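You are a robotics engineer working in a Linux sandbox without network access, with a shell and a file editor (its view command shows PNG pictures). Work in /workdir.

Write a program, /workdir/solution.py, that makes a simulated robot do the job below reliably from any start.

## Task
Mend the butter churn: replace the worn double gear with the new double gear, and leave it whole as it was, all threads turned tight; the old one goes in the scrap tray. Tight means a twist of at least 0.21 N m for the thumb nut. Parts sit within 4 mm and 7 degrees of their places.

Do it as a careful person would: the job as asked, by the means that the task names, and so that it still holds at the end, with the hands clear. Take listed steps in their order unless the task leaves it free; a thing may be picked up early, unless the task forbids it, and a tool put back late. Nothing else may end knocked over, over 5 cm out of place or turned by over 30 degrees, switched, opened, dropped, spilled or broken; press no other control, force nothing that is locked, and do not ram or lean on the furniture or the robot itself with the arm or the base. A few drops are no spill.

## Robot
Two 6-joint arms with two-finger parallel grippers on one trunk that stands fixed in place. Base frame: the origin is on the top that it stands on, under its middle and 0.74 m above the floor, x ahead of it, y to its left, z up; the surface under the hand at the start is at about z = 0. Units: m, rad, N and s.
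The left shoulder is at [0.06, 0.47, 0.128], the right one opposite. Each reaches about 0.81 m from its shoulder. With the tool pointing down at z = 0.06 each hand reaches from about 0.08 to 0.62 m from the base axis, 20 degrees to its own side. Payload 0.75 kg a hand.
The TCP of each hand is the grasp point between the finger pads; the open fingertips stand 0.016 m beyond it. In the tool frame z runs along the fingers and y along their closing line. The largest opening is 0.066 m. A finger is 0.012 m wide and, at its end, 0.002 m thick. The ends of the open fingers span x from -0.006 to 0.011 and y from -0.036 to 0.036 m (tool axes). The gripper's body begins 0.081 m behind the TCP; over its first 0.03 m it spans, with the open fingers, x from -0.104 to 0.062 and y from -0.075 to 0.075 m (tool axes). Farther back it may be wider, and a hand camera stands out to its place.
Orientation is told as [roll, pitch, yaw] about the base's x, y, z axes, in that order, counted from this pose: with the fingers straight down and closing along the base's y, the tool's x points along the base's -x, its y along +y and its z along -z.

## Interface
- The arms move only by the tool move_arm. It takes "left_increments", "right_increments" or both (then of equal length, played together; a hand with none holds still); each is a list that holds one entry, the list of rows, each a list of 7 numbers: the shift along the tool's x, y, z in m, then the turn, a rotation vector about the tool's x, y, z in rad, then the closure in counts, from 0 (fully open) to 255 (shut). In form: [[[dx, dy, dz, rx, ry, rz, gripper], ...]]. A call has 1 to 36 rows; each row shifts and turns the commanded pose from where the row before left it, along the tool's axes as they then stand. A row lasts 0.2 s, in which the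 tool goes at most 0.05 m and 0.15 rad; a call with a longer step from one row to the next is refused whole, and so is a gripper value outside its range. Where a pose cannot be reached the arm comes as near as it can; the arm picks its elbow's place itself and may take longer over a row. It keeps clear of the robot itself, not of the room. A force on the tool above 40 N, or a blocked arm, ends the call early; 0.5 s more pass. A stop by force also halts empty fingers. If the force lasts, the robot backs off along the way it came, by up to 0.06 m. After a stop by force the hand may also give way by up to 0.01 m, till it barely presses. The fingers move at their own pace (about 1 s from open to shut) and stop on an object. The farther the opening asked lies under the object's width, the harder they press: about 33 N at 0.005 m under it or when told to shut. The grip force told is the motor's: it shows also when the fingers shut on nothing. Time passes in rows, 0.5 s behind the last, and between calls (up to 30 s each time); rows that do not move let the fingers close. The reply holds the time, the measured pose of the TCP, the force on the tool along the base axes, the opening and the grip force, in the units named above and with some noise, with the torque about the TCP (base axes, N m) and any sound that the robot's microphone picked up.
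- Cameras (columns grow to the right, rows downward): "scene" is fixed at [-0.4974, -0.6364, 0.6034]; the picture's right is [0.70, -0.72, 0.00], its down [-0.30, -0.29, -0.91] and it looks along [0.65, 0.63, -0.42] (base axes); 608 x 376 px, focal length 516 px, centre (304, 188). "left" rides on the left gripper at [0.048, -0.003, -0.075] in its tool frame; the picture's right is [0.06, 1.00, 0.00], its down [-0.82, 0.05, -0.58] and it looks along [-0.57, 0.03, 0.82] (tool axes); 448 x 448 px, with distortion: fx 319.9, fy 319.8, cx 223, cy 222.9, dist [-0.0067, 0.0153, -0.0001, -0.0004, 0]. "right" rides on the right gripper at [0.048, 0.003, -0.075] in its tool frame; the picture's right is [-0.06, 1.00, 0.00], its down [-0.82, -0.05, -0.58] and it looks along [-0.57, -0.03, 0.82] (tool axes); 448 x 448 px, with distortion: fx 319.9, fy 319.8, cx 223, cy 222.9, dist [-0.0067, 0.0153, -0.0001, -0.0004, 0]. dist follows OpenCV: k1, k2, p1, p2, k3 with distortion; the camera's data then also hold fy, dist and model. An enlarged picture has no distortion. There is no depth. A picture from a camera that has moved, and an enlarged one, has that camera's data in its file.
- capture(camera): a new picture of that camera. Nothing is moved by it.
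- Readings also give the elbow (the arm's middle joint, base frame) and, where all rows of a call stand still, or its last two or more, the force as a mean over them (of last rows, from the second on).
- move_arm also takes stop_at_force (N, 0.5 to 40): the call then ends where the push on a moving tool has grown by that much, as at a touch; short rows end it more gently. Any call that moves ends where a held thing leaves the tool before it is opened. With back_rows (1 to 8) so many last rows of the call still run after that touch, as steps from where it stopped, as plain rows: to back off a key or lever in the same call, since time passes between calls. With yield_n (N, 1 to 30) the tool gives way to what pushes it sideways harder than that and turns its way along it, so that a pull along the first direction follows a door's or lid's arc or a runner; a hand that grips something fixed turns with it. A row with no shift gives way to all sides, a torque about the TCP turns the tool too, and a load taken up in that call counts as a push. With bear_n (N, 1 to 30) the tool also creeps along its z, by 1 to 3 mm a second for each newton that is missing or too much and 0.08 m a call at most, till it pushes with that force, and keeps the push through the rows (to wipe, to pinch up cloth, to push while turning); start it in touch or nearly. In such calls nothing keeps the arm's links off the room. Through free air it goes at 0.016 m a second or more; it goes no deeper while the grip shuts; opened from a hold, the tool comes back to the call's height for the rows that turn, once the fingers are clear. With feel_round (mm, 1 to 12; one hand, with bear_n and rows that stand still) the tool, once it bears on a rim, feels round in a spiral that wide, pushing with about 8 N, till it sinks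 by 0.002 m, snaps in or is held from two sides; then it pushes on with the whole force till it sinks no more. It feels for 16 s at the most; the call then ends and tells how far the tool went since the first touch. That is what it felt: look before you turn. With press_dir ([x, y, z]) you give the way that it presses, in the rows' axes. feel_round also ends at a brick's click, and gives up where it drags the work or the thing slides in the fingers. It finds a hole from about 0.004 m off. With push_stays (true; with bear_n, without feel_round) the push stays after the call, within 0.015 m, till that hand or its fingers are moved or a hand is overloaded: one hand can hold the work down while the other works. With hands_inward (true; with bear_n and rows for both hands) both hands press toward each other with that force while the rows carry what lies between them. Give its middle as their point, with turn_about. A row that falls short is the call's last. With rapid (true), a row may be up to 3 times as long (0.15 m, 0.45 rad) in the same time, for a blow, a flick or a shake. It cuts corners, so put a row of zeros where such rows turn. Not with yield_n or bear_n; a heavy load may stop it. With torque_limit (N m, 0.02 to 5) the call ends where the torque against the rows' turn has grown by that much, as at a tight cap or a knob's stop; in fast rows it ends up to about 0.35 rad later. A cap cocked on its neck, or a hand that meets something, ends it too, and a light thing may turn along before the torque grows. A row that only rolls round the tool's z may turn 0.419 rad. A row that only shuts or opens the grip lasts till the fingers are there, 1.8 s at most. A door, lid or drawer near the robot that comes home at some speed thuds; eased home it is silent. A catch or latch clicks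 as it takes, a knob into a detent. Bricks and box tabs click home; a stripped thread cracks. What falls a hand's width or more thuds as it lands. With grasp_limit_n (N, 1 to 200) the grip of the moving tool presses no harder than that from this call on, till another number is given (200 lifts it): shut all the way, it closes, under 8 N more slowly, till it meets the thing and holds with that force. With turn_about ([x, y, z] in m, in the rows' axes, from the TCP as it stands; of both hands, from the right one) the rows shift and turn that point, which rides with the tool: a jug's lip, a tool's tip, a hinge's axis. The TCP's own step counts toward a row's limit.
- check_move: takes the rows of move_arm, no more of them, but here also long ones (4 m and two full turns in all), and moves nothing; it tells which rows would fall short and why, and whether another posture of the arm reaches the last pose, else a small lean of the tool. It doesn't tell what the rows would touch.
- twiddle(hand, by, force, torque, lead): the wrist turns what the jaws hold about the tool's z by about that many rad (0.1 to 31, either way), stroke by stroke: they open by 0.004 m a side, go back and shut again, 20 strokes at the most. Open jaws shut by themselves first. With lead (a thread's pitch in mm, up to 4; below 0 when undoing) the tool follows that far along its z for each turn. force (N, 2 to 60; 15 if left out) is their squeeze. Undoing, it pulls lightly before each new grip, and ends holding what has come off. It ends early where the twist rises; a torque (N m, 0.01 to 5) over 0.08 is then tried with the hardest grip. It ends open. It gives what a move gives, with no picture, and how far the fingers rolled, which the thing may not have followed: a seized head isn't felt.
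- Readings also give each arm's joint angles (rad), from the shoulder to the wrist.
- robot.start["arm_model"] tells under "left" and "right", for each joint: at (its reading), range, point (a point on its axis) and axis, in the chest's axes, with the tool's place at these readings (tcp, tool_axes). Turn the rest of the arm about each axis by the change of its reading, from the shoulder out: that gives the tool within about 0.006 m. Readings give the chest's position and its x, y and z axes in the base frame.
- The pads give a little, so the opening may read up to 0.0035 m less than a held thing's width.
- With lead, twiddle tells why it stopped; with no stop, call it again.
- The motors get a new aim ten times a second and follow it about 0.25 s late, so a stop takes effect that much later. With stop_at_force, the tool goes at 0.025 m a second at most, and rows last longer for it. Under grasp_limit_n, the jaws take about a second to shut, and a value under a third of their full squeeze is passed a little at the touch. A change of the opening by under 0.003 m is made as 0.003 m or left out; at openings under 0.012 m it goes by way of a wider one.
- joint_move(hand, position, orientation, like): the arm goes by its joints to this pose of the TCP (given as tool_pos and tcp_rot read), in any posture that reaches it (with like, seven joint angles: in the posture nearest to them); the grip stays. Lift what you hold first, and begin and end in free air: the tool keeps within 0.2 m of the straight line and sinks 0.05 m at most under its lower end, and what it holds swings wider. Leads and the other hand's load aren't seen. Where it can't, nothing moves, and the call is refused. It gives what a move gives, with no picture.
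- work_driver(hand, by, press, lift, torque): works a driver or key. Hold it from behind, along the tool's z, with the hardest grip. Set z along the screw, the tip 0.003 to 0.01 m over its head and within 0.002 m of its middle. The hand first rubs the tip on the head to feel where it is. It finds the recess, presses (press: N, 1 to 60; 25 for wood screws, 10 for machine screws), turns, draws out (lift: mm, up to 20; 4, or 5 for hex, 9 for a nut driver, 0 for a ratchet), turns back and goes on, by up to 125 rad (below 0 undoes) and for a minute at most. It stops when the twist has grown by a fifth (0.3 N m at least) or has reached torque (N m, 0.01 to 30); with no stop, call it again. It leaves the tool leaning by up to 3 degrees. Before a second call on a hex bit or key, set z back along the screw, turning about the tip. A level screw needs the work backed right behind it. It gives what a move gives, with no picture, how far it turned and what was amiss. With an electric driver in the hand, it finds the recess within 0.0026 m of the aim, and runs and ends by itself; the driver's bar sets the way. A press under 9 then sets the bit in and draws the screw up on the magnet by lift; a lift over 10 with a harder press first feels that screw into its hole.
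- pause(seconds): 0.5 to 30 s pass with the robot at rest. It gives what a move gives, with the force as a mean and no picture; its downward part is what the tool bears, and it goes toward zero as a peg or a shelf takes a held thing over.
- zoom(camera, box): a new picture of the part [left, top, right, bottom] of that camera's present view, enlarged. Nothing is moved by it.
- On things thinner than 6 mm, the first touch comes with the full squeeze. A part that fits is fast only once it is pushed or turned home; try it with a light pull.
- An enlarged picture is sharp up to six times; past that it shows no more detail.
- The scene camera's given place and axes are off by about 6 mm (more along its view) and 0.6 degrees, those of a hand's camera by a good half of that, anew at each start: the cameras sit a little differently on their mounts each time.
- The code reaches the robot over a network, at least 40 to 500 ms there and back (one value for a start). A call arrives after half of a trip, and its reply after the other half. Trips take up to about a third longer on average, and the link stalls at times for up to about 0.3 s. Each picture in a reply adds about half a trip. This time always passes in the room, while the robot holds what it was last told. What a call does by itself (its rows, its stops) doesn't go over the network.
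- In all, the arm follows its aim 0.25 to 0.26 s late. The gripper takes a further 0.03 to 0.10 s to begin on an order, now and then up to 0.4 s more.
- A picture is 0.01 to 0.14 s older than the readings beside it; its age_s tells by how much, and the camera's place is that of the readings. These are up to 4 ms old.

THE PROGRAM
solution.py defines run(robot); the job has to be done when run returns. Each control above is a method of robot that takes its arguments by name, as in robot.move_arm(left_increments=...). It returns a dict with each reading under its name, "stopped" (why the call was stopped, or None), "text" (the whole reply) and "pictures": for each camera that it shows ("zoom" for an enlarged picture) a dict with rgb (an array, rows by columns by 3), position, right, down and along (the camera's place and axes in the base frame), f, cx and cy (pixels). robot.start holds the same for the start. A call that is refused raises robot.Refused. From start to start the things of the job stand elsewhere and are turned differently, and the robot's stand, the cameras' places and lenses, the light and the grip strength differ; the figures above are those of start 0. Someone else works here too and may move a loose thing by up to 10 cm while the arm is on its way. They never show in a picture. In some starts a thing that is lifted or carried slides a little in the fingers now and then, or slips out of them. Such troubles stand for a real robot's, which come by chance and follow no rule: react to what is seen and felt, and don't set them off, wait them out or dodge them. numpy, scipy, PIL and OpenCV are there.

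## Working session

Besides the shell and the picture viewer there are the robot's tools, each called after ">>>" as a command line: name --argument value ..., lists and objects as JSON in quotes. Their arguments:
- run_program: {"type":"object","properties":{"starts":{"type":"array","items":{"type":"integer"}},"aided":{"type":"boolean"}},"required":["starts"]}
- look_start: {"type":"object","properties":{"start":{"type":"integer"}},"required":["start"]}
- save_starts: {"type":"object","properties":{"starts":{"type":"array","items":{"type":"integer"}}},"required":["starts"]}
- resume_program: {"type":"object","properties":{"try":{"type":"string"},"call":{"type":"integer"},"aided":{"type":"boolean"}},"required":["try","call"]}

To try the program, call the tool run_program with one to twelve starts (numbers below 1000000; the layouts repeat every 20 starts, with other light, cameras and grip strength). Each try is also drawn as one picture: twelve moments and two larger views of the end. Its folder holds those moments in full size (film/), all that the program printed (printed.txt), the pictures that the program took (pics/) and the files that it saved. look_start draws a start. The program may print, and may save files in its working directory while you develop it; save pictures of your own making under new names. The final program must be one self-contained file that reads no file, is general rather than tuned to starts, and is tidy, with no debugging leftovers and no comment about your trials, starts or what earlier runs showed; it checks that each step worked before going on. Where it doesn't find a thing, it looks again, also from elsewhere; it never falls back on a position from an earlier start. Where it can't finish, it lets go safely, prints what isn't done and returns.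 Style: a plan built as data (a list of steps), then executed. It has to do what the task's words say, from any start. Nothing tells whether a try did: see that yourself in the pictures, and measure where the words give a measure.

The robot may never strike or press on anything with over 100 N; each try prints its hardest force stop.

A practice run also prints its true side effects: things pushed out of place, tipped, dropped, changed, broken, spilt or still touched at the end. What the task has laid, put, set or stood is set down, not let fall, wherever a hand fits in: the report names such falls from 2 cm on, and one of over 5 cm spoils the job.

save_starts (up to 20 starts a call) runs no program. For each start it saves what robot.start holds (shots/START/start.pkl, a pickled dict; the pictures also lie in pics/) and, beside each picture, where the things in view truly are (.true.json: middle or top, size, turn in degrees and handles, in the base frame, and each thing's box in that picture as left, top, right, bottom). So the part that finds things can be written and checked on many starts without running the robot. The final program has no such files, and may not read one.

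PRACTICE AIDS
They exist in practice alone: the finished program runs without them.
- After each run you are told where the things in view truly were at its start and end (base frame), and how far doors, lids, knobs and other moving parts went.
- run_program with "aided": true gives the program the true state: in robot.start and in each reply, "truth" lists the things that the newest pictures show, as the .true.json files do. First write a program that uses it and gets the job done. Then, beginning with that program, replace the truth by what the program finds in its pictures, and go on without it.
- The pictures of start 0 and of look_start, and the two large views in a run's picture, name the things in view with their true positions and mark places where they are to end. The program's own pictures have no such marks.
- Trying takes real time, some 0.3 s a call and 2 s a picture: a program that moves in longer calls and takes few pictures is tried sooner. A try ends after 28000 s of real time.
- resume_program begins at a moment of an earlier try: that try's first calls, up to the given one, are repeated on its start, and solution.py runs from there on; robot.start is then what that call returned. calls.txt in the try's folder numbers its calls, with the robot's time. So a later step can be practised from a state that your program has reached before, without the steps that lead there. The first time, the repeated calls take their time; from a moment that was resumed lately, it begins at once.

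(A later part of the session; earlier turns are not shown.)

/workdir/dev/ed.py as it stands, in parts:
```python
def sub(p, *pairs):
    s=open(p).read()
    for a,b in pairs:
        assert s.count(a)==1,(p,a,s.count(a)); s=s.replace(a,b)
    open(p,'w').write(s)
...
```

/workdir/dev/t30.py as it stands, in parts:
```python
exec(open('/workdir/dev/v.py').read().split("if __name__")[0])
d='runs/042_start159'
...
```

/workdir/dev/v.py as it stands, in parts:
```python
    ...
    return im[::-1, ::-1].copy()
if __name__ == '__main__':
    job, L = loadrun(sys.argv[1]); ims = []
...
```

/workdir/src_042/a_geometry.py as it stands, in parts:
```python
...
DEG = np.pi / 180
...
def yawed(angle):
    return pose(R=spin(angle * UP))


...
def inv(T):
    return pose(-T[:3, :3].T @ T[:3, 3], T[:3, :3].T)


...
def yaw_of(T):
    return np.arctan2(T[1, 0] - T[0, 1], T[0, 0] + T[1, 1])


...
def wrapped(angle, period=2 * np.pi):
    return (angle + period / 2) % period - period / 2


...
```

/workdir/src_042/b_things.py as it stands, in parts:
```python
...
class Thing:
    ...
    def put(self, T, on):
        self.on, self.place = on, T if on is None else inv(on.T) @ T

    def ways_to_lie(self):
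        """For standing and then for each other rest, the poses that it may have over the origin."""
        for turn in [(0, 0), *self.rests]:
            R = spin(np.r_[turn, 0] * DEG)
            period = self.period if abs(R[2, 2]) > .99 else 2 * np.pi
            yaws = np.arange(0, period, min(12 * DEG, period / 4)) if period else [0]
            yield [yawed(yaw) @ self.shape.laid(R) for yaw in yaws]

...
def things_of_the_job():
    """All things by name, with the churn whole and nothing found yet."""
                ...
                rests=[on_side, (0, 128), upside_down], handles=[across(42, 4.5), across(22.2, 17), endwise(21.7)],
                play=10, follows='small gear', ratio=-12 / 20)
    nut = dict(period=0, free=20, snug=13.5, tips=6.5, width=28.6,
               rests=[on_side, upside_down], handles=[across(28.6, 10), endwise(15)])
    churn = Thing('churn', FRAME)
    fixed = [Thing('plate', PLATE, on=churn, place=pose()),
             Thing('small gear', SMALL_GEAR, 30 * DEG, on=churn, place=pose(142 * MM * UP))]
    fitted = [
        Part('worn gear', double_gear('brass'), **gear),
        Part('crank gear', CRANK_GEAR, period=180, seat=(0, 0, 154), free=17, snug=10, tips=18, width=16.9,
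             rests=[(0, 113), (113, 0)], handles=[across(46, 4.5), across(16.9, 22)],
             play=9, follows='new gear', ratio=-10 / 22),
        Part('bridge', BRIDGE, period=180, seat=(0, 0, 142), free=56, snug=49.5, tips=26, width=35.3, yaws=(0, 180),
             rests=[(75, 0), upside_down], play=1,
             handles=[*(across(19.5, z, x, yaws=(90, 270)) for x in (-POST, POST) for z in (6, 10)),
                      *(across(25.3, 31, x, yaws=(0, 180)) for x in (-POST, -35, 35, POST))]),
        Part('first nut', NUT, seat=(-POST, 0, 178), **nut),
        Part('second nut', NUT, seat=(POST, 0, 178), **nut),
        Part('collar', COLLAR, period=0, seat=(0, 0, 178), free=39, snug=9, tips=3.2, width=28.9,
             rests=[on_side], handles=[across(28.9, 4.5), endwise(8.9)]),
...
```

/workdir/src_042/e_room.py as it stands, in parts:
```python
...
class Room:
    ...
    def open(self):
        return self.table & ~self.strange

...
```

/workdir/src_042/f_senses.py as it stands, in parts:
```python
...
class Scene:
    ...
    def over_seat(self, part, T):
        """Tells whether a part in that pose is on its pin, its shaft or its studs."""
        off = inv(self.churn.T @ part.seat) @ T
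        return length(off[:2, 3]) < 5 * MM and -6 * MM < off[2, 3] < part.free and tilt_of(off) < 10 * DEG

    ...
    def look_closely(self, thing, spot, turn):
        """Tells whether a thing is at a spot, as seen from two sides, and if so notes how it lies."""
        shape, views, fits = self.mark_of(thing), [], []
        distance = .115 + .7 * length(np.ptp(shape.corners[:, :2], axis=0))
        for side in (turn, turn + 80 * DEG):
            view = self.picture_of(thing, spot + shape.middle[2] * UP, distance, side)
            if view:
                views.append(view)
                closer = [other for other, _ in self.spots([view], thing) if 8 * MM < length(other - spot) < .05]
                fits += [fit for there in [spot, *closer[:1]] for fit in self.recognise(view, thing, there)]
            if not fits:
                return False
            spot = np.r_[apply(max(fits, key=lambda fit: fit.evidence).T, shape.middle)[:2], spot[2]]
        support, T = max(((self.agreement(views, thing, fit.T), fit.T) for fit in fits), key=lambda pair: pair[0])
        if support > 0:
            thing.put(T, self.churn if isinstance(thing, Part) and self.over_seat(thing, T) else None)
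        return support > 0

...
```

```bash
cd /workdir && cat > dev/notes.sh <<'E'
#!/bin/sh
# the kinds of remarks in the replies of these runs
for d in "$@"; do grep -hE '^    [lr] #' $d/out.txt | sed -E 's/.* w[0-9.]+ ?//' | tr '|' '\n' | sed -E 's/[-0-9.]+/N/g; s/^ +//; s/ +$//' | cut -c1-100; done | sort | uniq -c | sort -rn
E
sh dev/notes.sh runs/042_* runs/040_* runs/039_*; grep -h -B3 -A12 'slipped' runs/042_start146/out.txt | cut -c1-200
```

```text
   8356 
    340 stopped in row N (right hand): the force on the tool changed by as much as was asked; the commanded 
    257 hardest press of base, trunk or arm so far: N N
     36 stopped in row N (right hand): the torque grew by the amount asked; the commanded pose is now the me
     35 stopped in row N (left hand): the force on the tool changed by as much as was asked; the commanded p
      2 stopped in row N (left hand): the torque grew by the amount asked; the commanded pose is now the mea
      1 the right upper arm leant on something, up to N N
      1 stopped in row N (right hand): the arm was blocked (forearm on something outside); the commanded pos
      1 right hand out of reach, approached as far as the arm can: row N (row N: the arm would meet the robo
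    r #254 t575 go<settle<reach_for p [ 202.87 -147.33  185.02] r-0.55 miss [-0.5  -0.32 -0.07 -0.24 -0.04 -0.12] F [-0.7 -3.1 -1.4] Mz -0.02 w49.3 
    r #255 t576 grip<lift<take p [ 202.98 -147.13  185.13] r-0.55 miss  F [-0.8 -1.2  1.1] Mz 0.03 w35.4 
    LOST #256 [ 203.59 -145.26  238.89] 0.0 ['stopped in row 13 (right hand): the held thing left the tool; the commanded pose is now the measured one']
lay_aside bridge: the part slipped out of the right hand
    r #257 t582 grip<write_off_drops<take_stock p [ 203.7  -145.16  238.91] r-0.56 miss [ 0.66  1.52 -2.22 -0.19  0.07  0.46] F [0.  1.5 1.2] Mz -0.01 w66.0 
    r #258 t585 travel<look_at<picture_of p [ 187.46 -185.27  308.56] r0.04 miss [ 0.21 -0.14 -1.64 -0.04  0.32  0.14] F [1.  1.5 2.6] Mz 0.04 w66.0 
  see[56] churn True 0.72/528 0.67/523 change [-0.07 -0.46 -0.76 -0.11  0.22 -0.32] tilt 0.4 z -0.4
  recognise[56] bridge [ 203.81 -149.97  146.32] 0.79/256 0.48/170 0.52/187 0.85/253 [ 203.58 -150.94  142.77] yaw 100.1 tilt 0.6 1
    r #260 t598 travel<look_at<picture_of p [ 234.34 -174.81  311.08] r-1.46 miss [-1.05 -1.62  0.88 -0.25 -0.32 -0.2 ] F [-1.7 -2.  -1.3] Mz -0.01 w66.0 
  see[57] churn True 0.76/370 change [-1.19  0.15  1.23  0.21 -0.26  0.15] tilt 0.1 z 0.8
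  recognise[57] bridge [ 203.64 -150.76  146.32] 0.69/289 0.53/204 0.44/179 0.69/291 [ 203.03 -150.11  142.8 ] yaw 100.4 tilt 0.7 2
    r #262 t611 travel<reach_for<take p [ 202.32 -144.69  207.4 ] r-0.55 miss [-0.96  2.51 -2.34  0.02  0.32 -0.02] F [1.1 1.1 2.2] Mz -0.01 w49.0 
  see[58] churn True 0.69/838 0.61/843 change [ 0.94  0.15 -1.   -0.14 -0.52 -0.1 ] tilt 0.5 z -0.2
  see[58] bridge True 0.95/268 change [-0.65  0.39  1.16  0.47  0.33  0.32] place [   0.35    0.33    1.15    0.13   -0.79 -179.84]
    r #264 t614 go<reach_for<take p [ 202.96 -146.07  199.58] r-0.56 miss [-0.43  1.04 -2.34 -0.43  0.41  0.28] F [1.2 3.3 1.2] Mz 0.00 w49.0 
    r #265 t616 go<reach_for<take p [ 204.19 -147.32  185.56] r-0.54 miss [ 0.8  -0.13  0.63 -0.05 -0.21 -0.4 ] F [1.2 1.9 0.2] Mz 0.02 w49.0 
```

```bash
cd /workdir && grep -n "^def " src/a_geometry.py && sed -n '/^def apart/,/^$/p;/^def gap/,/^$/p;/^def wrapped/,/^$/p;/^def yaw_of/,/^$/p' src/a_geometry.py
```

```text
34:def pose(p=(0, 0, 0), R=None):
42:def spin(v):
46:def rotvec(R):
50:def yawed(angle):
54:def raised(T, height):
58:def backed(tool, distance):
62:def inv(T):
66:def apply(T, P):
70:def yaw_of(T):
74:def bearing(v):
78:def tilt_of(T):
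82:def levelled(T, z=0.):
86:def righted(T, pivot):
91:def wrapped(angle, period=2 * np.pi):
95:def gap(A, B, point=(0, 0, 0)):
100:def apart(A, B):
105:def nudged(T, d, pivot):
109:def length(v):
113:def unit(v):
145:def turned(rings, x=0, y=0, sides=32, drawn=True):
150:def disc(r, z0, z1, x=0, y=0, **how):
154:def prism(outline, z0, z1, drawn=True):
158:def block(x0, x1, y0, y1, z0, z1, drawn=True):
162:def toothed(count, flank, z0, z1, phase=0.):
def yaw_of(T):
    return np.arctan2(T[1, 0] - T[0, 1], T[0, 0] + T[1, 1])

def wrapped(angle, period=2 * np.pi):
    return (angle + period / 2) % period - period / 2

def gap(A, B, point=(0, 0, 0)):
    """The shift of a point and the turn that lead from pose B to pose A."""
    return np.r_[apply(A, point) - apply(B, point), rotvec(A[:3, :3] @ B[:3, :3].T)]

def apart(A, B):
    """How far two poses of a hand are from each other, with a turn counted at a hand's length."""
    return length(gap(A, B) * [1, 1, 1, .1, .1, .1])
```

```bash
cd /workdir && python3 - <<'E'
exec(open('dev/ed.py').read())
sub('src/b_things.py',
('''    def ways_to_lie(self):
''','''    def likest(self, T):
        """Of the poses that look the same as T, the one that is turned least from its last."""
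        if self.place is None or not self.period:
            return T
        turn = yaw_of(inv(T) @ self.T)
        return T @ yawed(turn - wrapped(turn, self.period))

    def ways_to_lie(self):
'''))
sub('src/f_senses.py',
("            thing.put(T, self.churn if isinstance(thing, Part) and self.over_seat(thing, T) else None)",
 "            thing.put(thing.likest(T), self.churn if isinstance(thing, Part) and self.over_seat(thing, T) else None)"))
E
cat > /tmp/t.py <<'E'
exec(open('/workdir/dev/v.py').read().split("if __name__")[0])
th=things_of_the_job(); th['churn'].put(yawed(-80*DEG),None)
for n,y in (('bridge',100),('bridge',-75),('crank',100),('worn gear',3),('cap',20),('new gear',50)):
    print(n,y,round(yaw_of(th[n].likest(yawed(y*DEG)))/DEG,1))
E
python3 /tmp/t.py; awk 'length>120' src/*.py; cat src/a_geometry.py | sed -n 1,33p; cat src/c_vision.py
```

```text
bridge 100 -80.0
bridge -75 -75.0
crank 100 100.0
worn gear 3 -69.0
cap 20 20.0
new gear 50 50.0
"""Mends the butter churn: takes it apart down to the worn double gear, swaps that and puts it together again.

The hand cameras find each thing by fitting the edges of its known shape. The same fits tell how far the arms'
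readings are off, and every part is looked at before it is taken, while it is carried and after it is let go.
The order of the work is PLAN, at the end of the file.
"""
from contextlib import suppress
from dataclasses import dataclass, replace
from functools import cached_property
from itertools import chain, islice, product

import cv2
import numpy as np
from scipy import ndimage
from scipy.spatial import ConvexHull, cKDTree
from scipy.spatial.transform import Rotation

MM = 1e-3
DEG = np.pi / 180
UP = np.array([0., 0., 1.])
FINGERS_DOWN = np.diag([-1., 1., -1.])


class Failed(Exception):
    """A step did not work and cannot be put right where it went wrong."""


class Lost(Failed):
    """A thing has been searched for everywhere in vain."""


# ---------------------------------------------------------------- poses (4 x 4 matrices)

# ---------------------------------------------------------------- pictures

TINTS = dict(red=(4, 16, .4), brass=(45, 21, .35), blue=(215, 30, .3))  # hue, its spread, least saturation


class View:
    """A picture with its camera, whose pose T has x to the right, y down and z along the view."""

    def __init__(self, picture):
        self.rgb = picture['rgb']
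        self.size = np.array(self.rgb.shape[1::-1])
        axes = np.array([picture['right'], picture['down'], picture['along']], float).T
        self.T = pose(picture['position'], Rotation.from_matrix(axes).as_matrix())
        self.focal = np.array([picture['f'], picture.get('fy', picture['f'])], float)
        self.centre = np.array([picture['cx'], picture['cy']], float) - .5
        self.lens = np.array(picture.get('dist', np.zeros(5)), float)
        self.light = self.blurred(0.7) + 8
        self.balance = np.ones(3, np.float32)

    def halved(self):
        """The same view with half as many rows and columns, in which a rough guess is less far off."""
        (f, fy), (cx, cy), (right, down, along, eye) = self.focal / 2, (self.centre + .5) / 2, self.T[:3].T
        view = View(dict(rgb=cv2.resize(self.rgb, None, fx=.5, fy=.5, interpolation=cv2.INTER_AREA), dist=self.lens,
                         position=eye, right=right, down=down, along=along, f=f, fy=fy, cx=cx, cy=cy))
        view.balance = self.balance
        return view

    def blurred(self, sigma):
        return cv2.GaussianBlur(self.rgb.astype(np.float32), (0, 0), sigma)

    @property
    def eye(self):
        return self.T[:3, 3]

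    def project(self, P):
        """Pixels of world points; those behind the camera land far outside the picture."""
        local = apply(inv(self.T), np.atleast_2d(P))
        xy = local[:, :2] / np.maximum(local[:, 2:], 1e-3)
        xy[local[:, 2] < 0.02] = 9
        r2 = np.minimum((xy ** 2).sum(1, keepdims=True), 1.5)
        k1, k2, p1, p2, k3 = self.lens
        bent = xy * (1 + r2 * (k1 + r2 * (k2 + r2 * k3)) + 2 * xy @ [[p2], [p1]]) + r2 * [p2, p1]
        return bent * self.focal + self.centre

    def shows(self, pixels, margin=0):
        return ((pixels >= margin) & (pixels <= self.size - 1 - margin)).all(1)

    @cached_property
    def grid(self):
        """Every other pixel of every other row."""
        return np.moveaxis(np.mgrid[:self.size[1]:2, :self.size[0]:2][::-1], 0, -1) + .5

    def at_height(self, pixels, z):
        """Where the sight lines through these pixels come down to height z."""
        K = np.array([[self.focal[0], 0, self.centre[0]], [0, self.focal[1], self.centre[1]], [0, 0, 1]])
        xy = cv2.undistortPoints(np.asarray(pixels, float).reshape(-1, 1, 2), K, self.lens).reshape(-1, 2)
        rays = np.c_[xy, np.ones(len(xy))] @ self.T[:3, :3].T
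        return self.eye + rays * ((z - self.eye[2]) / np.minimum(rays[:, 2], -1e-3))[:, None]

    @cached_property
    def tints(self):
        hue, sat, light = cv2.split(cv2.cvtColor(self.blurred(1) * self.balance, cv2.COLOR_RGB2HSV))
        masks = {name: (np.abs(wrapped(hue - middle, 360)) < spread) & (sat > least) & (light > 20)
                 for name, (middle, spread, least) in TINTS.items()}
        return dict(masks, black=(light < 120) & (sat * light < 35))

    @cached_property
    def sharp(self):
        """Where there are crisp edges, which shadows don't have."""
        slope = np.hypot(*map(contrast, slopes_of(np.sqrt(self.blurred(1) + 20))))
        return slope - cv2.GaussianBlur(slope, (0, 0), 3) > .13

    @cached_property
    def patches(self):
        """The masks of the large patches of plain colour."""
        roughness = np.hypot(*map(contrast, slopes_of(np.log(self.blurred(1.2) + 12))))
        plain = ndimage.binary_closing((roughness < .016) & (self.light.mean(-1) > 50), np.ones((2, 2)))
        labels, _ = ndimage.label(ndimage.distance_transform_edt(plain) > 11)
        cores = [labels == k for k in np.flatnonzero(np.bincount(labels.flat) > 4000) if k]
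        return [plain & (ndimage.distance_transform_edt(~core) < 16) for core in cores]

    @cached_property
    def bare(self):
        """Where the table shows, with nothing on it."""
        grey = [mask for mask in self.patches if np.ptp(np.log(np.median(self.rgb[mask], 0) * self.balance)) < .15]
        return np.any([np.zeros(self.rgb.shape[:2], bool), *grey], axis=0)

    def cover(self, items, margin):
        """The part of the picture that items take up, widened by so many pixels."""
        mask = np.zeros(self.rgb.shape[:2], np.uint8)
        for shape, T in items:
            for solid in shape.solids:
                P = apply(T, solid.corners)
                fill(mask, self.project(P[(P - self.eye) @ self.T[:3, 2] > .02]))
        return ndimage.distance_transform_edt(mask == 0) <= margin if mask.any() else mask > 0

    @cached_property
    def ridges(self):
        """For each of eight directions, how much more edge runs across it at a pixel than round about."""
        dx, dy = slopes_of(np.sqrt(self.light))
        slopes = np.array([contrast(dx * np.cos(a) + dy * np.sin(a)) for a in np.arange(8) * np.pi / 8], np.float32)
        maps = sureness(slopes) * (slopes / (slopes.max(0) + 1e-6)) ** 8
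        maps = [cv2.dilate(m, np.ones((3, 3))) for m in maps]
        return [cv2.GaussianBlur(m, (0, 0), 1.5) - cv2.GaussianBlur(m, (0, 0), 8) for m in maps]

    def unhidden(self, P, items):
        clear = self.shows(self.project(P), 1)
        clear[clear] = ~hidden(self.eye, P[clear], items)
        return clear

    def skins(self, items, others=()):
        """For each tinted item, the mask of its tint and the pixels at which that should show."""
        for shape, T in items:
            if shape.tint:
                P = apply(T, shape.skin)
                yield self.tints[shape.tint], self.project(P[self.unhidden(P, [*items, *others])]).round().astype(int)

    def tint_share(self, items, others=()):
        glare = self.rgb[..., :2].min(-1) > 230
        hits = [mask[v, u] for mask, pixels in self.skins(items, others) for u, v in pixels if not glare[v, u]]
        return (sum(hits) + 2) / (len(hits) + 2)

    def across(self, P, D):
        """The pixels of edge points and the directions across the edges there."""
        pixels = self.project(P)
        return pixels, unit(self.project(P + 1e-4 * D) - pixels)[:, ::-1] * [-1, 1]

    def edges(self, items, others=(), spacing=3.):
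        """Points and tangents of the edges that show of items, which are pairs of shape and pose."""
        points, tangents, lifted = [], [], []
        for shape, T in items:
            sight = apply(inv(T), self.eye) - shape.points
            front = (sight * shape.normals).sum(1) > 0
            i = np.flatnonzero((front != ((sight * shape.other_normals).sum(1) > 0)) | (shape.sharp & front))
            P, D = apply(T, shape.points[i]), shape.tangents[i] @ T[:3, :3].T
            pixels = self.project(P)
            span = length(self.project(P + D * shape.lengths[i, None]) - pixels) * self.shows(pixels, 4)
            pick = np.diff(np.floor(np.r_[0, np.cumsum(span)] / spacing)) > 0
            i = i[pick]
            outward = unit(shape.normals[i] + shape.other_normals[i])
            points.append(P[pick])
            tangents.append(D[pick])
            lifted.append(apply(T, shape.points[i] + 0.3 * MM * unit(sight[i]) + 0.1 * MM * outward))
        clear = self.unhidden(np.vstack(lifted), [*items, *others])
        return np.vstack(points)[clear], np.vstack(tangents)[clear]

    def steps_across(self, pixels, normals, reach):
        """Where the picture changes most along short lines across the edges, and how sharply."""
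        offsets = np.arange(-reach - 1, reach + 1.01, .5)
        lines = [(pixels + k * normals[:, ::-1] * [1, -1])[:, None] + offsets[:, None] * normals[:, None]
                 for k in (-1, 0, 1)]
        light = np.mean([cv2.remap(self.light, line.astype(np.float32), None, cv2.INTER_CUBIC,
                                   borderMode=cv2.BORDER_REPLICATE) for line in lines], 0).clip(1)
        slope, relative = (contrast(tone[:, 2:] - tone[:, :-2]) for tone in (light, np.sqrt(light)))
        before, here, after = slope[:, :-2], slope[:, 1:-1], slope[:, 2:]
        peak = np.where((here > before) & (here >= after) & (relative[:, 1:-1] > .12), relative[:, 1:-1], 0)
        place = offsets[2:-2] + np.clip(.25 * (before - after) / np.minimum(before - 2 * here + after, -1e-9), -.5, .5)
        best = np.argsort(-peak, axis=1)[:, :6]
        return np.take_along_axis(place, best, 1), np.take_along_axis(sureness(peak), best, 1)


def hidden(eye, P, items):
    """Which of the points the items hide from an eye."""
    mask = np.zeros(len(P), bool)
    for shape, T in items:
        mask[~mask] = shape.hides(apply(inv(T), eye), apply(inv(T), P[~mask]))
    return mask


def fill(mask, corners):
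    if len(corners):
        cv2.fillConvexPoly(mask, cv2.convexHull(corners.round().astype(np.int32)), 1)


def slopes_of(image):
    return [cv2.Sobel(image, -1, *order, scale=1 / 8) for order in ((1, 0), (0, 1))]


def contrast(change):
    grey = change.mean(-1, keepdims=True)
    return np.sqrt(grey[..., 0] ** 2 + 4 * ((change - grey) ** 2).mean(-1))


def sureness(slope):
    return slope ** 2 / (slope ** 2 + .35 ** 2)


@dataclass
class Match:
    """A fitted pose, the share and number of edge points that agree, and how firmly they fix it."""
    T: np.ndarray
    score: float = 0.
    count: int = 0
    weight: np.ndarray = None

    @property
    def evidence(self):
        """The edge points that agree, less those that don't, which count for more."""
        return self.count * (2.5 - 1.5 / self.score) if self.score else -np.inf


def match(view, items, guess, others=(), slack=(5 * MM, 2 * DEG), blurs=(4, 2, 1, .7), pivot=None, start=None):
    """Fits a rigid group (shapes with their poses within it) to the edges in a picture.

    slack says how far the pose may lie from the guess: a shift and a turn, or all six figures.
    """
    T = guess if start is None else start
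    pivot = items[0][0].middle if pivot is None else pivot
    prior = np.diag(np.repeat(np.asarray(slack, float), 6 // len(slack)) ** -2.)
    for blur in blurs:
        centre = apply(T, pivot)
        P, D = view.edges([(shape, T @ place) for shape, place in items], others, 3. if blur < 3 else 5.)
        if len(P) < 12:
            return Match(T)
        pixels, normals = view.across(P, D)
        shift = np.stack([((view.project(P + 1e-5 * e) - pixels) * normals).sum(1) * 1e5 for e in np.eye(3)], 1)
        J = np.c_[shift, np.cross(P - centre, shift)]
        place, strength = view.steps_across(pixels, normals, int(3 * blur + 2))
        gone, d = gap(T, guess, pivot), np.zeros(6)
        for _ in range(10):
            miss = place - (J @ d)[:, None]
            w = strength * np.exp(-.5 * (miss / blur) ** 2)
            w /= (w.sum(1, keepdims=True) + .15) * 4 * blur ** 2
            weight = (J.T * w.sum(1)) @ J
            d += np.linalg.solve(weight + prior, J.T @ (w * miss).sum(1) - prior @ (gone + d))
        T = nudged(T, d, centre)
    agree = ((strength > .15) & (np.abs(miss) < 1)).any(1)
    return Match(T, agree.mean(), int(agree.sum()), weight)


def slid(view, items, guess, others, reach):
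    """Slides the group over the table, by up to reach pixels, to where its edges and tints agree best."""
    placed = [(shape, guess @ place) for shape, place in items]
    pixels, normals = view.across(*view.edges(placed, others, 4.))
    if len(pixels) < 12:
        return -1, guess
    ways = np.round(np.arctan2(normals[:, 1], normals[:, 0]) * 8 / np.pi).astype(int) % 8

    def total(image, pixels):
        image = np.pad(image.astype(np.float32), reach)
        return sum(image[v:v + 2 * reach + 1, u:u + 2 * reach + 1] for u, v in pixels)

    merit = sum(total(view.ridges[k], pixels[ways == k].round().astype(int)) for k in range(8)) / (len(pixels) + 20)
    skins = list(view.skins(placed, others))
    merit = merit + sum(total(*skin) for skin in skins) * .3 / (sum(len(p) for _, p in skins) + 5)
    v, u = np.unravel_index(merit.argmax(), merit.shape)
    centre = apply(guess, items[0][0].middle)
    there = view.at_height(view.project(centre) + [u - reach, v - reach], centre[2])[0]
    return merit.max(), pose(there - centre) @ guess


def search(view, items, guesses, others, reach, slack, tries=3, rough=None):
    """The best fit near any of several guesses, which are first tried in a rougher view if one is given."""
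    rough, fits = rough or view, []
    for _, T in sorted((slid(rough, items, guess, others, reach) for guess in guesses), key=lambda s: -s[0])[:tries]:
        start = match(rough, items, T, others, slack, (3, 2) if rough is view else (3, 3, 2, 2, 1)).T
        fits.append(match(view, items, T, others, slack, (2, 1, .7), start=start))
    for fit in fits:
        fit.score *= view.tint_share([(shape, fit.T @ place) for shape, place in items], others) ** .5
    return max(fits, key=lambda fit: fit.score)


def blobs(heights):
    """Yields each cluster of pixels that have a height.

    It is told by its middle, the area within its outline, its pixels per length of outline and its greatest height.
    """
    marked = heights >= 0
    labels, count = ndimage.label(ndimage.binary_dilation(marked, iterations=6))
    for cluster in (marked & (labels == k + 1) for k in range(count)):
        outline = cv2.convexHull(np.argwhere(cluster)[:, ::-1].astype(np.int32))
        area, x, y = map(cv2.moments(outline).get, ('m00', 'm10', 'm01'))
        if area > 60:
            yield np.array([x, y]) / area, area, cluster.sum() / cv2.arcLength(outline, True), heights[cluster].max()
```

```bash
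cd /workdir && cp -r src src_043 && cat src/[a-z]_*.py > solution.py && python3 -c "import solution; print(len(solution.PLAN))" && wc solution.py && grep -nE 'open\(|pickle|truth|aided|import os|print\(' solution.py
```

```text
19
  2128  12948 102923 solution.py
1163:    def open(self):
1178:    def footprint(self, outlines, margin):
1194:        self.table = self.footprint([self.cells[self.bare]], 0)
1196:        self.bare |= self.footprint(feet, 3 * CELL) & self.table
1213:        return CELL * ndimage.distance_transform_edt(self.bare & ~self.strange & ~self.footprint(feet, 0))
2114:            print(f'{" ".join([action, *names])}: {trouble}')
2124:            print('Not done:', '; '.join(' '.join(step) for step in PLAN[k:]))
```

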